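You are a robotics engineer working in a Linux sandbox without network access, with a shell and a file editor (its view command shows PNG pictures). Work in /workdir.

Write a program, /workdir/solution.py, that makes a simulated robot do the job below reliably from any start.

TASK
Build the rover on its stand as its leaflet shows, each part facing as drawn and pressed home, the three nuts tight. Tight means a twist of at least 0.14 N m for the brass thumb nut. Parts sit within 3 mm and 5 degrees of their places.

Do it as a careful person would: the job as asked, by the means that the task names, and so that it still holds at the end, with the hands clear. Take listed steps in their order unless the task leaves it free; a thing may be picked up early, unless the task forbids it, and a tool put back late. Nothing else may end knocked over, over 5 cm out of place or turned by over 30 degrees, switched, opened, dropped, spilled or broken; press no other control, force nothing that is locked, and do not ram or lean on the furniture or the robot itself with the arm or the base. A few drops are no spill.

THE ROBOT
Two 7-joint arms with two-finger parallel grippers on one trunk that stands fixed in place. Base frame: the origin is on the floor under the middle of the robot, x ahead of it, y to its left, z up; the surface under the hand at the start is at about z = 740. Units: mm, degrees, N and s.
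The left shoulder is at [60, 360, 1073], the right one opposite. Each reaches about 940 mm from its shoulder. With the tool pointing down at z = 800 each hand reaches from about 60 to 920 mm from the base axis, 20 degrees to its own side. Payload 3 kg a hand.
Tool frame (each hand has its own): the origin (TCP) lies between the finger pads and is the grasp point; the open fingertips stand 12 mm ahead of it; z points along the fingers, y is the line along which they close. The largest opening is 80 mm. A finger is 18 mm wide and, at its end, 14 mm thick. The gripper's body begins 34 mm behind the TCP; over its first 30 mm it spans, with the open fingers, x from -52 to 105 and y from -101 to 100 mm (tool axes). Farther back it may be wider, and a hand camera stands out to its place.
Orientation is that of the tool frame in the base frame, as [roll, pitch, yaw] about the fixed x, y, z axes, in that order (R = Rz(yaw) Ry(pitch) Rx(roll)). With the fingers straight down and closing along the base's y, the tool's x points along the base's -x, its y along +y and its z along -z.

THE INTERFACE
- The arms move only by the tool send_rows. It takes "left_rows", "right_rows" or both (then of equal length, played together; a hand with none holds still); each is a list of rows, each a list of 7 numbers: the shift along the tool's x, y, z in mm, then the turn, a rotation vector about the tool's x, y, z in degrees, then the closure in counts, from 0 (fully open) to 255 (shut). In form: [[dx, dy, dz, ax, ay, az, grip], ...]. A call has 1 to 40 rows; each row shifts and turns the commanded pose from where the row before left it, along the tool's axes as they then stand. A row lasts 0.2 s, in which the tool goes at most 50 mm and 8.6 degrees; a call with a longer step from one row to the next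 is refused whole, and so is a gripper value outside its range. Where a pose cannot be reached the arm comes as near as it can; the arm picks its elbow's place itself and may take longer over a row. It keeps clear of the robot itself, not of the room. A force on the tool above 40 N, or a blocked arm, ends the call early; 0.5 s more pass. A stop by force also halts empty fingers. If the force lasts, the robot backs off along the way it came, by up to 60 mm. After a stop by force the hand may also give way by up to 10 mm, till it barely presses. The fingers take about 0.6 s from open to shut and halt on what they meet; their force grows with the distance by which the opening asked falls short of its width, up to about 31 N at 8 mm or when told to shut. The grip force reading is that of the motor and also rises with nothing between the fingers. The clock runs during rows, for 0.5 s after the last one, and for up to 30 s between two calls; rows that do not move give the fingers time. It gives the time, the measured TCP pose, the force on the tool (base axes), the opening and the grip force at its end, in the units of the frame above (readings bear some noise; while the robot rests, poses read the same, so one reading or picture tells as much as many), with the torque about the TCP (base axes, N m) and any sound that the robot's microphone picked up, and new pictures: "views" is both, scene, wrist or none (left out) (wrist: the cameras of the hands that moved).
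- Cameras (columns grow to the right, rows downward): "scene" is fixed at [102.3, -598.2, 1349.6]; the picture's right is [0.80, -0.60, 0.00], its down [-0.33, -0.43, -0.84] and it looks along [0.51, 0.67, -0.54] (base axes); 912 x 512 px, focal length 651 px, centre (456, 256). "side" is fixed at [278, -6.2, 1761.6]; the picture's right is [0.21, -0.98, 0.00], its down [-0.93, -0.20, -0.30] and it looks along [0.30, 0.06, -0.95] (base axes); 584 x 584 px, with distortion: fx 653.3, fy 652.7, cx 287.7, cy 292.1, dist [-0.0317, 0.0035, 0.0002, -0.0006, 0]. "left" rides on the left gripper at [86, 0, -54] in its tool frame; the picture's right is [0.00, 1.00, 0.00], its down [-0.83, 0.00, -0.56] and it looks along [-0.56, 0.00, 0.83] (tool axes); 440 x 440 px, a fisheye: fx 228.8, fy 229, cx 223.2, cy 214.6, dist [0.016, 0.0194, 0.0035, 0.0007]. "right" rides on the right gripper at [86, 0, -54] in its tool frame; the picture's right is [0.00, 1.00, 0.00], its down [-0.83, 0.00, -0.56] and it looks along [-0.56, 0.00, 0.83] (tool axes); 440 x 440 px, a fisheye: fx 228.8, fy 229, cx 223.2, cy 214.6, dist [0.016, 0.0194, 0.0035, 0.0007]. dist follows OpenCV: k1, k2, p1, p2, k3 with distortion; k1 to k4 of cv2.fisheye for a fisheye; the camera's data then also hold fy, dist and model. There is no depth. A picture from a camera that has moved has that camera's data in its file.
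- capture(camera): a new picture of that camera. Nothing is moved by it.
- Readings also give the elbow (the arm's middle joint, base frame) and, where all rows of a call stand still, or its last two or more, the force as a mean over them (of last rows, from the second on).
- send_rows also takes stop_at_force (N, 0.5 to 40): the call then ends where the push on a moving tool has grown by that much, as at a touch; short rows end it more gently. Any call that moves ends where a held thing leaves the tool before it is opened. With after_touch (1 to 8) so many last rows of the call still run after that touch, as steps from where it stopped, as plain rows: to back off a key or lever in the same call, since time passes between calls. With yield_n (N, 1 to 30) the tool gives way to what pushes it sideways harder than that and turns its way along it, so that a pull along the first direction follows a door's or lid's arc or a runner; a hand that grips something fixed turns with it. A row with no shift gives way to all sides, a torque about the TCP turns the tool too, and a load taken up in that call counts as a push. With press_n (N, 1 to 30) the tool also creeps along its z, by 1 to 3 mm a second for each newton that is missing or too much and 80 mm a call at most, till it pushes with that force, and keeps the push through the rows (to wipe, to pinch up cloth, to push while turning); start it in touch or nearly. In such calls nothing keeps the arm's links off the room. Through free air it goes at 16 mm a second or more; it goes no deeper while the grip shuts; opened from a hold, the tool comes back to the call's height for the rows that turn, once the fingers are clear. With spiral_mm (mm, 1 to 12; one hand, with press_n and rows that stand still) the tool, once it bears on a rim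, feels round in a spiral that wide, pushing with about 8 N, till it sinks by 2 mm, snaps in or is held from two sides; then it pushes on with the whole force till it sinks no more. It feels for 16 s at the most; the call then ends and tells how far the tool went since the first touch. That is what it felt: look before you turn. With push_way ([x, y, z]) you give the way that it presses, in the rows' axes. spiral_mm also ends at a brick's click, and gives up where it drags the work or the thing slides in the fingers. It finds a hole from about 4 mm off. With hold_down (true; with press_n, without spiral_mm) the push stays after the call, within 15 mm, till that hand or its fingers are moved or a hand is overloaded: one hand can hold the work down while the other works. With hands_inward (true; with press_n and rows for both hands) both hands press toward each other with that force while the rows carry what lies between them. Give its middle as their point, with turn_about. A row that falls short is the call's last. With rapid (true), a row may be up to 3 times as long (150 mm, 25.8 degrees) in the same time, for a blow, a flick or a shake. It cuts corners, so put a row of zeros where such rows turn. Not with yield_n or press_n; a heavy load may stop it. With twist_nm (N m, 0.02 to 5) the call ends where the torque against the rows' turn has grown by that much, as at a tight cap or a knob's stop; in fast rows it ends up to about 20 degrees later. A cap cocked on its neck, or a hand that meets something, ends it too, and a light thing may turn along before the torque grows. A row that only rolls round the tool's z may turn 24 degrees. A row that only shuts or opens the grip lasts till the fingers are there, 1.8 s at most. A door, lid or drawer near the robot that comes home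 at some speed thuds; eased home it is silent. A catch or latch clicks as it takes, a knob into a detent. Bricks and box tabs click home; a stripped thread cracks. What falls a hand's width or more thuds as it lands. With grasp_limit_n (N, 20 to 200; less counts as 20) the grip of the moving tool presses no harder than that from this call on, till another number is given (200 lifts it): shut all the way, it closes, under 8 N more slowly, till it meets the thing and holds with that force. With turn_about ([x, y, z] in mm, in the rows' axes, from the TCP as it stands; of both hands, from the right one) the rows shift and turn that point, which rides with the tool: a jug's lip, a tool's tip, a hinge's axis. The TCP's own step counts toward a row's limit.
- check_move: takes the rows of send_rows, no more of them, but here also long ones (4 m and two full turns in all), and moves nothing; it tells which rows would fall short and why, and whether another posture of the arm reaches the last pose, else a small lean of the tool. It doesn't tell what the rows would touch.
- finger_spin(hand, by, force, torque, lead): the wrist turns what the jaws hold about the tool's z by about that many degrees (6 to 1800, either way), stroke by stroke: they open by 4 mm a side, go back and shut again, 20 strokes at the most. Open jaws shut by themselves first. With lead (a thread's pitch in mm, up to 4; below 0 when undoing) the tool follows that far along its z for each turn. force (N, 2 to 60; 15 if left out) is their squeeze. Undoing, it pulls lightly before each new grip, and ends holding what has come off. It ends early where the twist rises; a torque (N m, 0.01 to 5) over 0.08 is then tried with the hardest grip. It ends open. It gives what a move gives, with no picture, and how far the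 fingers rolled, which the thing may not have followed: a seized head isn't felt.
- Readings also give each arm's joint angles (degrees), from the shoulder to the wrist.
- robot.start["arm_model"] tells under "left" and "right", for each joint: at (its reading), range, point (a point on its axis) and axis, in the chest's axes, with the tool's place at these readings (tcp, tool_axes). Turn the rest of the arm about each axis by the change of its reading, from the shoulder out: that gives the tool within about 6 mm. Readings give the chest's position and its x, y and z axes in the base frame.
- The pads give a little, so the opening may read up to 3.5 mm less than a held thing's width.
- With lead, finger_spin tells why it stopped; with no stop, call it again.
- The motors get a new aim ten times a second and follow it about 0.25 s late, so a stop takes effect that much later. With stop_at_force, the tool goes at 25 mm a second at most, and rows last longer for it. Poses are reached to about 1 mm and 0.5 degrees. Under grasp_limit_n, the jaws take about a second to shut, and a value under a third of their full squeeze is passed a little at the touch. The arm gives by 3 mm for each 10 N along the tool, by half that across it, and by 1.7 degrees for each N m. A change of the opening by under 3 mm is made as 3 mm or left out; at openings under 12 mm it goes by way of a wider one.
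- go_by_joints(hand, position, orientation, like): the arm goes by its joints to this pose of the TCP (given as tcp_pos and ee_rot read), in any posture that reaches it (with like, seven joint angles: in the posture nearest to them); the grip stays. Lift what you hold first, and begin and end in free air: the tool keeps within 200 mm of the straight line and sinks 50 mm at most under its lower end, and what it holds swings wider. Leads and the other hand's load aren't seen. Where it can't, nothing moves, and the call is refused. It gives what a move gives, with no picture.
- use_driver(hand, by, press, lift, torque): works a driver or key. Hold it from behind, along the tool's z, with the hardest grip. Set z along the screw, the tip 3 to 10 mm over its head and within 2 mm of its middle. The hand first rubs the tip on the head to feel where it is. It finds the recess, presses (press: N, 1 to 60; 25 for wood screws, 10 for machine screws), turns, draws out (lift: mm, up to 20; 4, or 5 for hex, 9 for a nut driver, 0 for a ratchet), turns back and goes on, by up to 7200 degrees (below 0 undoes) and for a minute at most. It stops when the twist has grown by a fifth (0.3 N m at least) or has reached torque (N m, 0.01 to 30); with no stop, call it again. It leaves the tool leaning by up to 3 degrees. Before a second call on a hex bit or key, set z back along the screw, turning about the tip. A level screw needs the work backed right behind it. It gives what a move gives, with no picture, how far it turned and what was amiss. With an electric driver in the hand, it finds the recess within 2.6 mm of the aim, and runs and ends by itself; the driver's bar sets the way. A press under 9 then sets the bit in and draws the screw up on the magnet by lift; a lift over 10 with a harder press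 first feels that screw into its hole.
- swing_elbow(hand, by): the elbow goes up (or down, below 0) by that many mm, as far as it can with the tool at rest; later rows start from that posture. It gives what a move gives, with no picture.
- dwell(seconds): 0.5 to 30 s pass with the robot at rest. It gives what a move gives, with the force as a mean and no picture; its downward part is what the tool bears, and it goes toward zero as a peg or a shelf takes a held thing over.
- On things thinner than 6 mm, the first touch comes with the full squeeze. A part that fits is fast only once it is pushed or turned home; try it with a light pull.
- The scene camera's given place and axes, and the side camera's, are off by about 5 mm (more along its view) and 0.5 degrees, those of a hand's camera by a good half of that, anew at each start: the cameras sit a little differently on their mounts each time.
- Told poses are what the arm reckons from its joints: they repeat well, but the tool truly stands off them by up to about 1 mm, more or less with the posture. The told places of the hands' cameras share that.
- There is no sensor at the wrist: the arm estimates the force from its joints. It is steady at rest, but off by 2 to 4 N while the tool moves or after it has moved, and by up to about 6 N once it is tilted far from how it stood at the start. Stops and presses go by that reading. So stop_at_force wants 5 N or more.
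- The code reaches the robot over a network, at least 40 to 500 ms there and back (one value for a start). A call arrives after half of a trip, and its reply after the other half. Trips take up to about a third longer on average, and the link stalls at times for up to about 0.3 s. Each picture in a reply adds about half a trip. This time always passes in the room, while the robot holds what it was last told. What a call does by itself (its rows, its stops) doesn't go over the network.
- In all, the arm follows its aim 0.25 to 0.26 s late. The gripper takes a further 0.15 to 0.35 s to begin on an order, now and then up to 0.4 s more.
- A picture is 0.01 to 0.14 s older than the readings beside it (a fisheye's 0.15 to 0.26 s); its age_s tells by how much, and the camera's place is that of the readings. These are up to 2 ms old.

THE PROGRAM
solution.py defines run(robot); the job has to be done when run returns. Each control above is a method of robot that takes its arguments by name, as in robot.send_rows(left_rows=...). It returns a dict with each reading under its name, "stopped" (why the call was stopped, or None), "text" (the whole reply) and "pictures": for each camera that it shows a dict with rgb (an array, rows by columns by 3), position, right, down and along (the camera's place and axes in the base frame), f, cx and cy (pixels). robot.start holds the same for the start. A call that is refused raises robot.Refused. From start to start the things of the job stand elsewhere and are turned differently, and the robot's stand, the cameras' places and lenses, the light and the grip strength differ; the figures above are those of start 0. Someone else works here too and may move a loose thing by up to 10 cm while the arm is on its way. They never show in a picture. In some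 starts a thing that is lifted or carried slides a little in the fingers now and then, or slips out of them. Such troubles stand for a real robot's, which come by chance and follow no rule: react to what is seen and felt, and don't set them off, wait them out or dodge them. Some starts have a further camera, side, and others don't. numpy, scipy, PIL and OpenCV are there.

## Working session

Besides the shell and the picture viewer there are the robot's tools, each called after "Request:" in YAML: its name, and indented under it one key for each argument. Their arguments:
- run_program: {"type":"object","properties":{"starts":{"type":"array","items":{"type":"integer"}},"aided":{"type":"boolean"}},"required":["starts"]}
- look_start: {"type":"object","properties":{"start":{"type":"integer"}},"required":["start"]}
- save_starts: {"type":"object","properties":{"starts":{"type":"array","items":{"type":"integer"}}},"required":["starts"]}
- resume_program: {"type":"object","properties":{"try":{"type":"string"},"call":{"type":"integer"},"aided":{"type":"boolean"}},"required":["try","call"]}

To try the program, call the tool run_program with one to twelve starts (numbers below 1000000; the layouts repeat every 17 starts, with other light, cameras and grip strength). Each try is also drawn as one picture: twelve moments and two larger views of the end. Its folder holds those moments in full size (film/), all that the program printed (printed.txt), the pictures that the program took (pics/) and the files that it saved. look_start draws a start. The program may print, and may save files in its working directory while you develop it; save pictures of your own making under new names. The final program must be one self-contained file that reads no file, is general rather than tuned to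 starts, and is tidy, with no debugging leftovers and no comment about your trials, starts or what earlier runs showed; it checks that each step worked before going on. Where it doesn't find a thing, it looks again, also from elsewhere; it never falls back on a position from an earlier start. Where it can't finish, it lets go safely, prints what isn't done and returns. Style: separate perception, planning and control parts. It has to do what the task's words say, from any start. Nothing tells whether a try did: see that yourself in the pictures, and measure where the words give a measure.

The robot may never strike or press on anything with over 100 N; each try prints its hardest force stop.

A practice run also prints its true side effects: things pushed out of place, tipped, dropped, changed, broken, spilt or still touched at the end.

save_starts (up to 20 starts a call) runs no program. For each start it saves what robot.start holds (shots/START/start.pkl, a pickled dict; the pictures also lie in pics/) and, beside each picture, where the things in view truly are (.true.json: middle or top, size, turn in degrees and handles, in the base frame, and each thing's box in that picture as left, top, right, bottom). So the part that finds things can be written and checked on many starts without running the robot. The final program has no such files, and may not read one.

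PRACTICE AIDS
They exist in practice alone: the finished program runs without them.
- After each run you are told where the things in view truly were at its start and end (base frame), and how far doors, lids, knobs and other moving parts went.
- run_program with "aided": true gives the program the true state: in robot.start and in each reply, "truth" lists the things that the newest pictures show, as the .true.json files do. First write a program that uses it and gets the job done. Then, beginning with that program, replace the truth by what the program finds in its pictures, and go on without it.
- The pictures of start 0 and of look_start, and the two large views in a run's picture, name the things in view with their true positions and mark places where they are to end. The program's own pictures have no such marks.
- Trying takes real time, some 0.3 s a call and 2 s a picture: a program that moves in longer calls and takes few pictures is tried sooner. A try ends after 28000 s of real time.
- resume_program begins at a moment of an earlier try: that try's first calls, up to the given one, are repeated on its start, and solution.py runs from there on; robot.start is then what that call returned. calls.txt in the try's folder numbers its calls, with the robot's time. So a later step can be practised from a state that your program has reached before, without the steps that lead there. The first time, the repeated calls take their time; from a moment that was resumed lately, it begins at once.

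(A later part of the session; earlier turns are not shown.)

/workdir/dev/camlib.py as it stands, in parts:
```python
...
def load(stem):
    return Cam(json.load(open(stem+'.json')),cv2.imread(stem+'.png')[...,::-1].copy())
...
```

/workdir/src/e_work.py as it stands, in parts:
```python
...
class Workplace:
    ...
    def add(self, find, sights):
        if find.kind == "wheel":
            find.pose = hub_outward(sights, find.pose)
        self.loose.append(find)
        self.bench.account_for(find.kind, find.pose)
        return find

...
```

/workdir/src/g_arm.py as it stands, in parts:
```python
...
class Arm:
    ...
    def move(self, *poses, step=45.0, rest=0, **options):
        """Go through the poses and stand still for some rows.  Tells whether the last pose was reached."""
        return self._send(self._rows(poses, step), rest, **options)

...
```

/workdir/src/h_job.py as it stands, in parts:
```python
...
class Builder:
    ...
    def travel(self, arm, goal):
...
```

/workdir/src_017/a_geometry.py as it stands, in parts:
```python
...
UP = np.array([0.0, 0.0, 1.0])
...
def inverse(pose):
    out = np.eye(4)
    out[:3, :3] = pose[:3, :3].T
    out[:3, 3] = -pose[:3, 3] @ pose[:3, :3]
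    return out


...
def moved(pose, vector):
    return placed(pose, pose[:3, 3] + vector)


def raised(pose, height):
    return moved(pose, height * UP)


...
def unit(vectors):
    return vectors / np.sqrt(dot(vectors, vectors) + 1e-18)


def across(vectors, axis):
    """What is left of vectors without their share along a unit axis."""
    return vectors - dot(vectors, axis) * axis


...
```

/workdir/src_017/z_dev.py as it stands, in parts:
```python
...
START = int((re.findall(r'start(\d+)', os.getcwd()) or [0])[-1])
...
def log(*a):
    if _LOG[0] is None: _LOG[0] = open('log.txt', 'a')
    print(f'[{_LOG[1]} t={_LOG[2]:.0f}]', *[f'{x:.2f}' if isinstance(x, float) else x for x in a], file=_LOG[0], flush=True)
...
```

```bash
cd /workdir && cat src/e_work.py src/z_dev.py dev/build.py dev/x_drop.py dev/x_tilt.py
```

```text
# ----------------------------------------------------------------------------
# Perception: what is known of the workplace, and how pictures bring it up to date
# ----------------------------------------------------------------------------


def starting_pose(kind):
    return shift(z=BENCH_TOP + CRADLE_HEIGHT * (kind == "wheel"))


def covers(kind, pose, point, margin):
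    """Whether a point lies over a thing."""
    level = spun(pose, pose[:3, 3], -heading(pose[:3, 0]))
    outline = carry(level, cloud(kind, 12))[:, :2]
    point = carry(level @ inverse(pose), point)[:2]
    return bool((outline.min(0) - margin < point).all() and (point < outline.max(0) + margin).all())


def hub_outward(sights, pose):
    """A wheel's pose, turned round if its hub is seen on the other face."""
    vote = 0.0
    for sight in sights:
        eye = carry(inverse(pose), sight.view.pose[:3, 3])
        face = carry(pose @ shift(y=9.5 * np.sign(eye[1])) @ turn(x=90), grid((0, 0), 9, 0, 1.5))
        orange, clear = sight.sample(sight.classes[..., CLASSES.index("orange")], face)
        vote += np.sign(eye[1]) * (eye[1] / length(eye) ** 2) ** 2 * clear.min() * (min(orange.mean() / 255, 0.2) - 0.08)
    return pose @ turn(z=180) if vote > 0 else pose


def find_chassis(sight, middle):
    places = guesses([sight], "chassis", [shift(z=BENCH_TOP + CHASSIS_HEIGHT)], middle, 400, 1)
    finds = [settled([sight], "chassis", poses) for poses in places]
    log('chassis', [(round(f.score, 2), f.pose[:3, 3]) for f in finds])  #dev
    return max(finds, key=merit).pose if any(find.score > 0.6 for find in finds) else None


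def find_mount(camera, sights, guess):
    """Set roughly how far a camera is off its told place, from the chassis's size and place in sights from several sides.

    Gives the chassis's pose as that camera then sees it."""
    trials, shape = [], SHAPES["chassis"]
    for offset in range(-21, 22, 3):
        camera.mount = np.array([0, 0, offset, 0, 0, 0], float)
        matches = [sight.match(shape, sight.match(shape, guess, 30)[1], 4) for sight in sights]
        trials.append((sum(score for score, _ in matches), camera.mount, [pose[:3, 3] for _, pose in matches]))
    _, camera.mount, places = max(trials, key=first)
    slopes = []
    for sight, place in zip(sights, places):
        axes, ray = sight.view.pose[:3, :2], place - sight.view.pose[:3, 3]
        slopes.append(np.c_[np.eye(2), np.outer(ray[:2], axes[2]) / ray[2] - axes[:2]])
    wanted = np.concatenate([place[:2] for place in places] + [(0, 0)])
    x, y, *camera.mount[:2] = np.linalg.lstsq(np.vstack(slopes + [np.eye(4)[2:] / 4]), wanted, rcond=None)[0]
    log('mount', camera.mount, [round(trial[0] / len(sights), 2) for trial in trials], x, y)  #dev
    return placed(guess, (x, y, guess[2, 3]))


class Workplace:
    """The rover as far as it is built, and the things around it."""

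    BIG_TO_SMALL = "deck", "bumper", "yellow motor", "blue motor", "wheel", "battery", "sensor", "radio", "driver", "nut", "sleeve"
    LIKE, SURE = 0.58, 0.88

    def __init__(self, sights, close, guess):
        """Fitting the chassis and its stand to close sights from several sides also tells how the cameras are mounted."""
        for camera in dict.fromkeys(sight.view.camera for sight in close):
            guess = find_mount(camera, [sight for sight in close if sight.view.camera is camera], guess)
        bodies = [Body(SHAPES[kind], guess, (5, 5, 0.05, 0.02, 0.02, 3)) for kind in ("chassis", "stand")]
        refine([sight.view for sight in close], bodies, levels=(3, 2, 2, 1, 1, 1, 1, 0.5, 0.5, 0.5, 0, 0, 0), mounts=True)
        self.chassis, self.stand = (body.pose for body in bodies)
        self.agreement = min(sight.likeness(SHAPES["chassis"], self.chassis, [(SHAPES["stand"], self.stand)]) for sight in close)
        self.bench = Bench(sights, self.stand[:3, 3])
        self.bench.account_for("stand", self.stand)
        self.fitted, self.loose, self.cradles, self.impostors = [], [], [], []

    def seat(self, step):
        return self.chassis @ step.seat

    def way(self, step):
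        return self.chassis[:3, :3] @ step.way

    def scene(self, without=(), fitted=None):
        """Kinds and poses of all known things."""
        parts = [(step.kind, self.seat(step)) for step in (self.fitted if fitted is None else fitted)]
        return [("stand", self.stand), ("chassis", self.chassis)] + parts + self._unbuilt(without)

    def _unbuilt(self, without=()):
        return [("cradle", pose) for pose in self.cradles] + [(find.kind, find.pose) for find in self.loose if find not in without]

    @staticmethod
    def _shapes_near(pose, scene):
        return [(SHAPES[kind], other) for kind, other in scene if length(other[:3, 3] - pose[:3, 3]) < 170]

    def finds(self, kind):
        return [find for find in self.loose if find.kind == kind]

    def missing(self, kind):
        return sum(step.kind == kind and step not in self.fitted for step in STEPS) - len(self.finds(kind))

    def may_lie_at(self, kind, point, width):
        """Whether a part is to be looked for at a point, up to width on either side of the stand."""
        return (abs(point[1] - self.stand[1, 3]) < width and self.bench.is_open(point)
                and all(name != kind or length((point - pose[:3, 3])[:2]) > 20 for name, pose in self.impostors))

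    def take_stock(self, sights, width):
        """Search some sights for the parts whose places aren't known, standing as they were laid out."""
        def allowed(point):
            known = [("chassis", self.chassis)] + [(other.kind, other.pose) for other in self.loose]
            return self.may_lie_at(kind, point, width) and not any(covers(name, pose, point, 5) for name, pose in known)

        for kind in (kind for kind in self.BIG_TO_SMALL if self.missing(kind) > 0):
            count, shape = self.missing(kind), "cradled wheel" if kind == "wheel" else kind
            places = guesses(sights, shape, [starting_pose(kind)], self.stand[:3, 3], width + 20, count, allowed)
            finds = sorted((settled(sights, shape, poses) for poses in places), key=merit, reverse=True)
            log('stock', kind, [(round(float(f.score), 2), f.pose[:2, 3].round().tolist(), round(heading(f.pose[:3, 0]))) for f in finds])  #dev
            for find in finds:
                if find.score > self.LIKE and self.missing(kind) > 0 and allowed(find.pose[:3, 3]):
                    self.add(Find(kind, find.pose, find.score), sights)
                    self.cradles += [find.pose] if kind == "wheel" else []

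    def search(self, sights, kind, middle, reach, hunch=None):
        """The best match for a part that may have fallen: on any of its sides, on the bench or on top of the rover."""
        def allowed(point):
            return self.may_lie_at(kind, point, 440) and covers("stand", self.stand, point, 20 if level else -15) == bool(level)

        scene, finds = self.scene(), [Find(kind, shift(*middle), 0.0)]
        twins = [carry(pose, centre_of_mass(kind)) for name, pose in scene if name == kind]
        if hunch:
            finds.append(settled(sights, kind, [hunch.pose], self._shapes_near(hunch.pose, scene), 5 * hunch.fallen))
            log('  hunch', kind, finds[-1].score, finds[-1].centre)  #dev
            finds[-1].score -= 0.05 * hunch.fallen
            if finds[-1].score > self.SURE:
                return finds[-1]
        for sight in sights:
            sight.discount([(SHAPES[name], pose) for name, pose in scene])
        sides = rests(kind)[:1 if kind == "deck" else None] + [starting_pose(kind)] * (kind == "wheel")
        for level in 0, 34, 48, 62:
            lies = [raised(pose, level) for pose in sides]
            places = guesses(sights, kind, lies, middle, reach, 1, allowed)[:2]
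            for play, poses in itertools.product((5,) if level else (0, 5), places):
                find = settled(sights, kind, poses, self._shapes_near(poses[0], scene), play)
                find.score -= (0.01 if find.fallen else 0.02) * play
                log('  search', kind, level, play, len(poses), find.score, find.centre, 'up', find.pose[2, :3].round(2).tolist())  #dev
                if all(length(find.centre - twin) > 10 for twin in twins):
                    finds.append(find)
                    if find.score > self.SURE:
                        return find
        return max(finds, key=merit)

    def add(self, find, sights):
        if find.kind == "wheel":
            find.pose = hub_outward(sights, find.pose)
        self.loose.append(find)
        self.bench.account_for(find.kind, find.pose)
        return find

    def sighting(self, find, view, spread):
        """A loose part, fitted to a close view within some mm of where it was."""
        shape, sight = SHAPES[find.kind], Sight(view)
        others = self._shapes_near(find.pose, self.scene([find]))
        guess = sight.match(shape, find.pose, spread, others)[1] if spread > 2 else find.pose
        spin, play = 0 if stands_on_end(find.kind, guess) else 2 * spread, 0.2 * spread * find.fallen
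        body = Body(shape, guess, (spread, spread, play, 2 * play, 2 * play, spin), shift(*carry(guess, centre_of_mass(find.kind))))
        pose = refine([view], [body], others, (2, 1, 1, 0.5, 0, 0))
        seen = Find(find.kind, hub_outward([sight], pose) if find.kind == "wheel" else pose, sight.likeness(shape, pose, others))
        log('confirm', find.kind, seen.score, six(inverse(find.pose) @ pose)[[0, 1, 5]]); keep('confirm', view, [(shape, pose)] + others)  #dev
        return seen

    def confirm(self, find, view):
        """Whether a loose part is seen near its place, which is then brought up to date."""
        seen = self.sighting(find, view, 6)
        if seen.score > self.LIKE:
            find.pose = seen.pose
        return seen.score > self.LIKE

    def strays(self, find, step):
        """Whether a part that has been found lies clearly off a step's seat."""
        points = centre_of_mass(step.kind)[None] if step.kind in ROUND else cloud(step.kind, 12)
        offsets, way = carry(find.pose, points) - carry(self.seat(step), points), self.way(step)
        aside, along = np.linalg.norm(across(offsets, way), axis=1).mean(), abs(offsets @ way).mean()
        log('strays', aside, along, leaning(step.kind, find.pose))  #dev
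        return aside > 5 or along > (4.5 if step.lies_loose else step.entry + 4) or leaning(step.kind, find.pose) > 15

    def _rover(self, without=None):
        parts = [(SHAPES[step.kind], step.seat) for step in self.fitted if step is not without]
        return merged([(SHAPES["chassis"], np.eye(4))] + parts)

    def rover_pose(self, sights):
        """The chassis's pose afresh, in case the rover has been lifted on its stand."""
        rover, others = Body(self._rover(), self.chassis, (3,) * 6), [(SHAPES["stand"], self.stand)]
        refine([sight.view for sight in sights], [rover], others, (3, 3, 2, 2, 1, 1, 0.5, 0.5, 0))
        log('rover shift', rover.step); [keep('rover', sight.view, [(rover.shape, rover.pose)] + others) for sight in sights[:1]]  #dev
        return rover.pose

    def at_seat(self, view, step):
        """How far from its seat, as a vector, a part is seen on the rover; None where it isn't seen there."""
        shape, seat = SHAPES[step.kind], self.seat(step)
        rover = Body(self._rover(step), self.chassis, (0.8, 0.8, 0.4, 0.05, 0.05, 0.6))
        middle = shift(*cloud(step.kind, 12).mean(0))
        part = Body(shape, seat, (0.4, 0.4, 4, 1, 1, 0) if step.kind == "nut" else (1, 1, 1.5, 2, 2, 2), seat @ middle)
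        if step.kind == "nut":
            part.step[2] = 3
            part.pose = raised(seat, 3)
        others = self._shapes_near(seat, [("stand", self.stand)] + self._unbuilt())
        refine([view], [part, rover], others, (3, 2, 1, 1, 0.5, 0, 0))
        score = Sight(view).likeness(shape, part.pose, others + [(rover.shape, rover.pose)])
        error = (part.pose @ middle - rover.pose @ step.seat @ middle)[:3, 3]
        log('seat', step.name, score, error, 'rover', rover.step); keep('seat', view, [(shape, part.pose), (rover.shape, rover.pose)] + others)  #dev
        return error if score > self.LIKE - 0.03 else None
import os, pickle, re, time
np.set_printoptions(suppress=True, linewidth=220, precision=1)
START = int((re.findall(r'start(\d+)', os.getcwd()) or [0])[-1])
_LOG = [None, 0, 0.0]
def log(*a):
    if _LOG[0] is None: _LOG[0] = open('log.txt', 'a')
    print(f'[{_LOG[1]} t={_LOG[2]:.0f}]', *[f'{x:.2f}' if isinstance(x, float) else x for x in a], file=_LOG[0], flush=True)
def log_call(arm, n, options, distance, angle):
    _LOG[1] += 1; _LOG[2] = arm.reply['t']
    heard = re.findall('heard.*', arm.reply['text'])
    opts = {k: v for k, v in options.items() if k != 'push_way'}
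    log('   .', arm.side[0], f'n={n}', opts or '', arm.pose[:3, 3], f'yaw={yaw_and_lean(arm.pose)[0]:.0f} err={distance:.1f}/{angle:.1f} w={arm.width}', 'F', arm.force,
        'T', arm.torque.round(2).tolist(), 'q', np.round(arm.joints).astype(int), (arm.reply['stopped'] or '')[:130], *heard)
_PIC = [0]
def count_picture():
    _PIC[0] += 1; _LOG[1] += 1
def keep(label, view, scene):
    side = 'left' if view.camera is _CAMS.get('left') else 'right'
    rec = dict(label=label, pic=_PIC[0], call=_LOG[1], side=side, tool=view.tool, width=view.width, mount=view.camera.mount, bench=view.camera.bench,
               scene=[([(s.material, s.pose, s.half, s.round) for s in shape], pose) for shape, pose in scene])
    pickle.dump(rec, open('views.pkl', 'ab')); log('    pic', _PIC[0], label)
_CAMS = {}
"""python3 dev/build.py final | dev [extra.py]"""
import sys,glob,re
mode=sys.argv[1]
parts=[open(f).read().strip('\n') for f in sorted(glob.glob('/workdir/src/[a-i]_*.py'))]
text='\n\n\n'.join(parts)+'\n'
if mode=='final':
    text=''.join(l for l in text.splitlines(True) if not l.rstrip().endswith('#dev'))
else:
    text+='\n\n'+open('/workdir/src/z_dev.py').read()
    for f in sys.argv[2:]: text+='\n\n'+open(f).read()
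open('/workdir/solution.py','w').write(text)
compile(text,'solution.py','exec'); print(len(text.splitlines()),'lines')
_rng = np.random.default_rng(START)
_done = set()
_insert = Builder.insert
def _dropping_insert(self, arm, step, place):
    fresh = step.name not in _done
    _done.add(step.name)
    if fresh and START % 2 == 0 and _rng.random() < (0.25 if step.kind in ('sleeve', 'nut') else 0.45):
        goal = place.part @ inverse(arm.load.pose)
        poses = sum(self.legs(arm, moved(goal, -self.work.way(step) * (step.entry + 14))), [])
        n = int(len(poses) * 0.9 * _rng.random() ** 2)
        arm.move(*poses[:n + 1])
        tilt = _rng.uniform(-35, 35) * (step.kind not in ('deck', 'wheel'))
        arm.move(raised(arm.aim, 8) @ turn(y=tilt))
        log('DROP', step.name, (arm.pose @ arm.load.pose)[:3, 3], 'tilt', tilt); print('drop', step.name)
        arm.opening = min(80, arm.width + 12); arm.move(rest=2)
        arm.move(raised(arm.aim, 25))
        arm.opening = 0; arm.move(rest=5)
    _insert(self, arm, step, place)
Builder.insert = _dropping_insert
_rng = np.random.default_rng(START)
_done = set()
_insert = Builder.insert
def _tilting_insert(self, arm, step, place):
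    _insert(self, arm, step, place)
    if step.name in _done or START % 4: return
    _done.add(step.name)
    if step.name in (('rear battery', 'blue motor', 'radio module', 'left wheel') if START % 8 else ('bumper', 'yellow motor', 'sensor', 'right wheel')):
        work = self.work; grip = self.planner(fitted=work.fitted[:-1]).grip(step.kind, work.seat(step))
        if grip.cost == math.inf: return
        arm, tool = self.use(grip.side), grip.pick.tool
        arm.opening = grip.pick.opening; self.travel(arm, raised(tool, 40)); arm.feel(tool, 4); arm.jaws(0, 2)
        s = np.sign(step.seat[1, 3]) or _rng.choice([-1, 1]); C = work.chassis
        def at(angle, out):
            if step.kind in ('bumper', 'sensor'): M = shift(80 - out, 0, -3) @ turn(y=angle * 0.62) @ shift(-80, 0, 3)
            else: M = shift(0, s * (out - 51), -3) @ turn(x=s * angle) @ shift(0, s * 51, 3)
            return C @ M @ inverse(C) @ tool
        out = _rng.uniform(2, 4)
        arm.move(at(5.5, 0), at(5.5, out), at(3.6, out), step=1.5, rest=2); arm.let_go(grip.pick.opening); arm.rise()
        log('TILTED', step.name, out); print('tilted', step.name); self.jolted = True
Builder.insert = _tilting_insert
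```

```bash
cd /workdir && cat > dev/x_deck.py <<'EOF'
_rng = np.random.default_rng(START)
_done = set()
_insert = Builder.insert
def _dropping_insert(self, arm, step, place):
    fresh = step.name not in _done
    _done.add(step.name)
    if fresh and START % 3 != 0 and step.kind == 'deck':
        goal = place.part @ inverse(arm.load.pose)
        start = arm.aim[:3, 3].copy()
        hover = moved(goal, -self.work.way(step) * (step.entry + 16))
        way = unit(across(start - goal[:3, 3], UP))
        self.travel(arm, moved(hover, way * _rng.uniform(45, 105)))
        log('DROP', step.name, (arm.pose @ arm.load.pose)[:3, 3]); print('drop', step.name)
        arm.opening = min(80, arm.width + 12); arm.move(rest=2)
        arm.move(raised(arm.aim, 25))
        arm.opening = 0; arm.move(rest=5)
    _insert(self, arm, step, place)
Builder.insert = _dropping_insert
EOF
python3 dev/build.py final && python3 dev/names.py; python3 dev/build.py dev dev/x_deck.py && cp -r src src_018
```

```text
2339 lines
unused globals ['LIKENESS', 'material', 'run']
unused methods []
unknown attrs ['Refused', 'align_vectors', 'as_matrix', 'as_rotvec', 'at', 'capture', 'default_rng', 'finger_spin', 'from_euler', 'from_matrix', 'go_by_joints', 'integers', 'lru_cache', 'send_rows', 'suppress', 'uniform', 'vertices']
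long lines 0
2418 lines
```

```bash
cd /workdir && cat src/e_find.py && sed -n 280,318p src/f_plan.py
```

```text
# ----------------------------------------------------------------------------
# Perception: finding things by their colours
# ----------------------------------------------------------------------------

HUES = ("yellow", "orange", "red", "purple", "blue", "teal", "board", "green", "white")
CLASSES = HUES + ("black",)
LIKENESS = dict(brass="yellow", plate="white", tab="white", finger="white", steel="white", hole="black")
CLASS_OF = np.array([[LIKENESS.get(material, material) == name for name in CLASSES] for material in MATERIALS], np.float32)
CLASS_OF[MATERIALS.index("steel"), -2:] = 0.65, 0.15
KEY_COLOURS = {"chassis": "blue", "battery": "green", "bumper": "orange", "sleeve": "white", "yellow motor": "yellow",
               "blue motor": "blue", "deck": "board", "nut": "yellow", "sensor": "teal", "wheel": "black",
               "cradled wheel": "black", "radio": "purple", "driver": "red"}


def ramp(values, low, high):
    return np.clip((values - low) / (high - low), 0, 1)


def chroma(colours):
    return (colours - colours.mean(-1, keepdims=True)) / (colours.sum(-1, keepdims=True) + 0.05)


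def colour_classes(view):
    """For each pixel, how much it belongs to each of CLASSES.  The bench, lit or in shadow, belongs to none."""
    relative = blur(view.image, 0.5) / view.bench.astype(np.float32)
    hue, bright = chroma(relative), relative.mean(2)
    hues = chroma(np.array([COLOURS[name] for name in HUES], np.float32))
    reach, along = (hues * hues).sum(1), hue @ hues.T
    share = np.clip(along / reach, 0, 1.3)
    miss = (hue * hue).sum(2, keepdims=True) - 2 * share * along + share * share * reach
    miss += 0.0006 * (share < 0.3)
    nearness = np.exp((miss.min(2, keepdims=True) - miss) / 0.0006)
    classes = nearness / nearness.sum(2, keepdims=True) * ramp(share, 0.25, 0.7)
    bare = (classes.sum(2) < 0.1) * (bright > 0.3) * view.usable
    small = [cv2.resize(layer, None, fx=0.25, fy=0.25, interpolation=cv2.INTER_AREA) for layer in (bare * bright, bare)]
    total, weight = (blur(layer, 2.5) + 0.02 * blur(layer, 10) + 1e-5 for layer in small)
    bright = bright / cv2.resize(total / weight, bright.shape[::-1])
    classes[..., :-1] *= ramp(bright, 0.1, 0.25)[..., None]
    uncoloured = 1 - classes[..., :-1].sum(2)
    black = uncoloured * ramp(bright, 0.62, 0.38)
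    classes[..., -1] = np.maximum(classes[..., -1] * ramp(bright, 0.38, 0.62), uncoloured * ramp(bright, 1.2, 1.5))
    return np.dstack([classes, black])


class Sight:
    """What a view shows clear of the hand, in colour classes and edges."""

    def __init__(self, view):
        self.view, lens = view, view.lens
        self.classes, self.edges = (255 * colour_classes(view)).astype(np.uint8), view.edges(3)
        fingers = Drawing(lens, view.in_camera([view.fingers]), (0, 0, lens.cols, lens.rows), 1).face > 0
        self.clear = (view.usable > 0) & (cv2.dilate(fingers.astype(np.uint8), np.ones((11, 11), np.uint8)) == 0)
        self.clear[[0, -1]] = self.clear[:, [0, -1]] = False
        self.unexplained = self.classes

    def discount(self, scene):
        """Leave those colours out of any search that the known things of a scene account for."""
        lens = self.view.lens
        drawing = Drawing(lens, self.view.in_camera(scene), (0, 0, lens.cols, lens.rows), 1)
        self.unexplained = self.classes * (cv2.dilate(CLASS_OF[drawing.material[drawing.face]], np.ones((5, 5), np.uint8)) < 0.5)

    def sample(self, layer, points):
        """A layer of the picture at a grid of points in space, and where it counts."""
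        pixels = self.view.pixel(points).astype(np.float32)
        return [cv2.remap(image.astype(np.float32), pixels, None, cv2.INTER_LINEAR) for image in (layer, self.clear)]

    def worth(self, shape, pose):
        """How good a look this is at a thing."""
        middles = carry(pose, [solid.pose[:3, 3] + sign * solid.pose[:3, :3] @ solid.half for solid in shape for sign in (-1, 1)])
        cols, rows = np.clip(self.view.pixel(middles), 0, (self.view.lens.cols - 1, self.view.lens.rows - 1)).astype(int).T
        way = self.view.pose[:3, 3] - pose[:3, 3]
        return max(0.0, 2 * self.clear[rows, cols].mean() - 1) ** 2 * max(way[2], 0) / length(way) ** 2

    def match(self, shape, pose, slack=0.0, others=()):
        """How well a thing's colours match, from 0 to 1, at its best place within slack of a pose; and that place."""
        view = self.view
        scene = view.in_camera([(shape, pose)])
        play = round(slack * view.lens.focal[0] / length(scene[0][1][:3, 3]))
        window = window_around(view.lens, scene, 4)
        if window is None:
            return 0.0, pose
        left, top, right, bottom = window
        drawing = Drawing(view.lens, scene + view.in_camera(others), window, 1)
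        own = drawing.owner[drawing.face] == 0
        clear = self.clear[top:bottom, left:right] & (own | (drawing.face == 0))
        drawn = blur(CLASS_OF[drawing.material[drawing.face]] * own[..., None], 0.7) * clear[..., None]
        around = cv2.dilate(own.astype(np.float32), np.ones((7, 7), np.uint8)) * clear
        rows = np.clip(np.arange(top - play, bottom + play), 0, view.lens.rows - 1)
        cols = np.clip(np.arange(left - play, right + play), 0, view.lens.cols - 1)
        seen = self.classes[np.ix_(rows, cols)] * np.float32(1 / 255)
        extent = (drawn * drawn).sum((0, 1))
        score = np.zeros((2 * play + 1,) * 2)
        for c in np.flatnonzero(extent > 2):
            common = cv2.matchTemplate(seen[..., c].copy(), drawn[..., c].copy(), cv2.TM_CCORR)
            present = cv2.matchTemplate(seen[..., c] ** 2, around, cv2.TM_CCORR)
            score += 2 * common / (present + extent[c]) * extent[c] ** 0.7 / (extent[extent > 2] ** 0.7).sum()
        row, col = np.unravel_index(score.argmax(), score.shape)
        pixel = view.pixel(pose[:3, 3])
        return float(score.max()), placed(pose, view.on_level(pixel + (col - play, row - play), pose[2, 3]))

    def outline(self, shape, pose, others=()):
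        """The share of a thing's edges that the picture shows."""
        view = self.view
        scene = view.in_camera([(shape, pose), view.fingers, *others])
        window = window_around(view.lens, scene[:1], 5)
        if window is None:
            return 0.0
        area, drawing = np.s_[window[1]:window[3], window[0]:window[2]], Drawing(view.lens, scene, window, 2)
        colours = view.tints[drawing.material] * drawing.lighting(view.up)[:, None]
        colours[0] = view.bench
        own = (drawing.owner[drawing.foremost(2)[0]] == 0) & (view.usable[area] > 0)
        own &= blur(drawing.per_pixel((drawing.material == VAGUE)[drawing.face]), 1.0) < 0.05
        drawn = edge_field(blur(drawing.per_pixel(colours[drawing.face]), 1.0), view.bench, 0.04, 5) * own[..., None]
        return float((self.edges[area] * drawn).sum() / (np.linalg.norm(drawn, axis=2).sum() + 1))

    def likeness(self, shape, pose, others=()):
        """How well both the colours and the edges of a thing match at a pose."""
        colours = self.match(shape, pose, 1.0, others)[0]
        return min(0.5 * colours + self.outline(shape, pose, others), 1.3 * colours)


def grid(middle, reach, height, step):
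    """Points on a level square; the first index counts along x."""
    along = np.arange(-reach, reach + step, step, dtype=float)
    x, y = np.meshgrid(middle[0] + along, middle[1] + along, indexing="ij")
    return np.dstack([x, y, np.full(x.shape, float(height))])


def colour_spots(sights, name, points, size):
    """The places, strongest first, where the sights agree on a patch of a colour."""
    total, weight = 0.0, 0.05
    for sight in sights:
        values, clear = sight.sample(sight.unexplained[..., CLASSES.index(name)], points)
        total, weight = total + values * clear / 255, weight + clear
    sigma = size / (points[1, 0, 0] - points[0, 0, 0])
    strength = blur(total / weight, sigma) - blur(total / weight, 2 * sigma)
    peaks = (strength == cv2.dilate(strength, np.ones((2 * int(2 * sigma) + 1,) * 2, np.uint8))) & (strength > 0.02)
    return points[peaks][np.argsort(-strength[peaks])]


class Find:
    def __init__(self, kind, pose, score):
        self.kind, self.pose, self.score = kind, pose, score

    @property
    def fallen(self):
        return has_fallen(self.kind, self.pose)

    @property
    def centre(self):
        return carry(self.pose, centre_of_mass(self.kind))


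def merit(find):
    return find.score


def best_sights(sights, shape, pose, count):
    ranked = sorted(((sight.worth(shape, pose), n) for n, sight in enumerate(sights)), reverse=True)
    return [sights[n] for worth, n in ranked[:count] if worth > 0.35 * ranked[0][0] > 0]


def guesses(sights, kind, lies, middle, reach, count, allowed=lambda point: True):
    """Where things of a kind may lie, in one of some ways, within reach of a point.  For each place its rival poses."""
    shape, key = SHAPES[kind], CLASSES.index(KEY_COLOURS[kind])
    keyed = [carry(solid.pose, Drawing.CORNERS * solid.half) for solid in shape if CLASS_OF[solid.material, key] == 1]
    anchor = np.average(np.mean(keyed, 1), 0, np.ptp(keyed, axis=1).prod(1))
    _, width, span = np.sort(np.ptp(np.vstack(keyed), axis=0))
    size = 0.3 * math.sqrt(width * span)
    points = grid(middle, max(reach, 4 * size), np.median([carry(lie, anchor)[2] for lie in lies]), max(2.5, size / 4))
    spots = [spot for spot in colour_spots(sights, CLASSES[key], points, size) if allowed(spot)]
    places = []
    for spot in spots[:count * (12 if ROUND.get(kind) == 2 else 2) + 3]:
        trials = []
        for lie in lies:
            poses = [shift(*spot[:2]) @ turn(z=yaw) @ shift(*-carry(lie, anchor)[:2]) @ lie
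                     for yaw in range(0, 1 if stands_on_end(kind, lie) else 360, 15)]
            looks = best_sights(sights, shape, poses[0], 3)
            matches = [[sight.match(shape, pose, 0.5 * (span - width + size) + 6) for sight in looks] for pose in poses]
            matches = [sorted(match, key=first)[len(match) // 3:] for match in matches if match]
            trials += [(np.mean([score for score, _ in match]), match[-1][1], id(lie)) for match in matches]
        rivals = []
        for score, pose, lie in sorted(trials, key=first, reverse=True):
            distinct = all(lie != other or apart(pose, rival)[1] > 40 for _, rival, other in rivals)
            if distinct and score > max([0.4] + [rival[0] - 0.12 for rival in rivals]) and allowed(pose[:3, 3]):
                rivals.append((score, pose, lie))
        places += [rivals[:3 + len(lies)]] if rivals else []
    chosen = []
    for rivals in sorted(places, key=lambda rivals: -rivals[0][0]):
        if all(apart(rivals[0][1], poses[0])[0] > 0.5 * width + 5 for poses in chosen):
            chosen.append([pose for _, pose, _ in rivals])
    return chosen[:3 * count + 1]


def settled(sights, kind, poses, others=(), play=0):
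    """A thing, fitted to the best sights of it from the best of some poses.  With play, its height and lean are open too."""
    shape, finds = SHAPES[kind], [Find(kind, poses[0], 0.0)]
    for pose in poses:
        looks = best_sights(sights, shape, pose, 4)
        if looks:
            body = Body(shape, pose, (8, 8, play, 3 * play, 3 * play, 15), shift(*carry(pose, centre_of_mass(kind))))
            refine([sight.view for sight in looks[:3]], [body], others, (2, 2, 1, 1, 1, 0.5, 0.5, 0) if play else (2, 1, 1, 0.5, 0))
            scores = sorted(sight.likeness(shape, body.pose, others) for sight in looks)
            finds.append(Find(kind, body.pose, np.mean(scores[len(scores) // 3:])))
    return max(finds, key=merit)


class Bench:
    """What the sights show of the bench around the stand: how high its leaflets are, and its clutter may be."""

    REACH, STEP, LEAFLET_SLOPE = 520, 2, 2.3
    FRONT_EDGE, WALL = -252, 350

    def __init__(self, sights, middle):
        self.middle = np.round(middle[:2])
        points = grid(self.middle, self.REACH, BENCH_TOP, self.STEP)
        low, high = (self._share(sights, points + height * UP, lambda classes: classes.sum(2) > 60)[1] for height in (7, 30))
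        self.clutter = (low * np.where(high, 75, 25)).astype(np.float32)
        white, hull = self._share(sights, points, lambda classes: classes[..., CLASSES.index("white")] > 100)
        behind = points[..., 0] > middle[0] + 110
        paper = cv2.morphologyEx((behind & hull & (white > 0.6)).astype(np.uint8), cv2.MORPH_OPEN, np.ones((3, 25), np.uint8))
        paper = cv2.dilate(paper, np.ones((1, 9), np.uint8))
        foot = np.where(paper.any(0), paper.argmax(0), len(paper))
        foot = maximum_filter1d(minimum_filter1d(foot, 41), 41)
        foot = minimum_filter1d(np.where(foot < minimum_filter1d(foot, 81) + 15, foot, len(paper)), 3)
        run = (np.arange(len(paper))[:, None] - foot + 3) * self.STEP
        self.leaflets = np.clip(self.LEAFLET_SLOPE * run, 0, 320).astype(np.float32)
        self.leaflets[points[..., 0] > middle[0] + self.WALL] = 600
        self.cores = minimum_filter1d(self.leaflets, 17)
        self.clutter[points[..., 0] < middle[0] + self.FRONT_EDGE + 8] = 20

    def trim(self, sight):
        """The side edges of the leaflets are drawn in where a further sight shows the bench there."""
        paper, clear = sight.sample(sight.classes[..., -2:].sum(2) > 60, grid(self.middle, self.REACH, BENCH_TOP, self.STEP))
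        bare = cv2.erode(((paper < 0.5) & (clear > 0.9)).astype(np.uint8), np.ones((5, 5), np.uint8)) > 0
        self.leaflets[bare] = self.cores[bare]

    @staticmethod
    def _share(sights, points, test):
        """The share of the sights in which each point passes a test, and whether it does in nearly all of them."""
        total, weight = 0.0, 0.0
        for sight in sights:
            values, clear = sight.sample(test(sight.classes), points)
            total, weight = total + values * clear, weight + clear
        return total / (weight + 1e-3), total >= 0.85 * weight - 0.2

    def cell(self, point):
        return tuple(np.clip(np.round((point[:2] - self.middle + self.REACH) / self.STEP), 0, len(self.clutter) - 1).astype(int))

    def is_open(self, point):
        return point[0] > self.middle[0] + self.FRONT_EDGE + 5 and self.leaflets[self.cell(point + (8, 0, 0))] == 0

    def account_for(self, kind, pose):
        """A thing that is known is no clutter."""
        outline = cv2.convexHull(np.array([self.cell(point)[::-1] for point in carry(pose, cloud(kind, 12))], np.int32))
        cv2.fillConvexPoly(self.clutter, outline, 0)
        cv2.polylines(self.clutter, [outline], True, 0, 32 // self.STEP)
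            if offset and self.relief.room(carry(tools[0], lane(grasp.width, offset)), 0) < 0:
                continue
            span = grasp.width + 2 * abs(offset)
            cost += max(self.relief.hand_cost(tool) for tool in tools)
            cost += sum(3 for pose in self.shunned if max(apart(pose, tools[0])) < 14)
            for gap, dislike in gaps:
                if cost + dislike < limit and span + gap < 80:
                    total = cost + dislike + max(self.relief.finger_cost(tool, span + gap) for tool in tools)
                    if total < limit:
                        best, limit = Hold(total, part, tools[0], span + gap), total
        return best

    def pick(self, side, kind, grasp, starts, limit):
        offsets = self.OFFSETS[:1 if kind == "wheel" else None]
        return self.hold(side, grasp, starts, self.PICK_GAPS, (), offsets, limit)

    def transfer(self, kind, start, goal, ways=(), limit=math.inf):
        """The best way to take a part straight from its start to its goal."""
        best = Transfer(math.inf)
        starts, goals = lookalikes(kind, start), lookalikes(kind, goal)
        for grasp, side in itertools.product(grasps(kind), self.linkages):
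            if grasp.cost < limit:
                place = self.hold(side, grasp, goals, self.RELEASE_GAPS, ways, limit=limit - grasp.cost)
                if place.cost < math.inf:
                    pick = self.pick(side, kind, grasp, starts, limit - grasp.cost - place.cost)
                    if pick.cost < math.inf:
                        best = Transfer(grasp.cost + place.cost + pick.cost, side, grasp, pick, place)
                        limit = best.cost - 0.2
        return best

    def grip(self, kind, seat):
        """The best way to take hold of a fitted part."""
        best, seats = Transfer(math.inf), lookalikes(kind, seat)
        for grasp, side in itertools.product(grasps(kind), self.linkages):
            if grasp.cost < best.cost:
                pick = self.hold(side, grasp, seats, self.PICK_GAPS, limit=best.cost - grasp.cost)
                best = min(best, Transfer(grasp.cost + pick.cost, side, grasp, pick), key=price)
        return best
```

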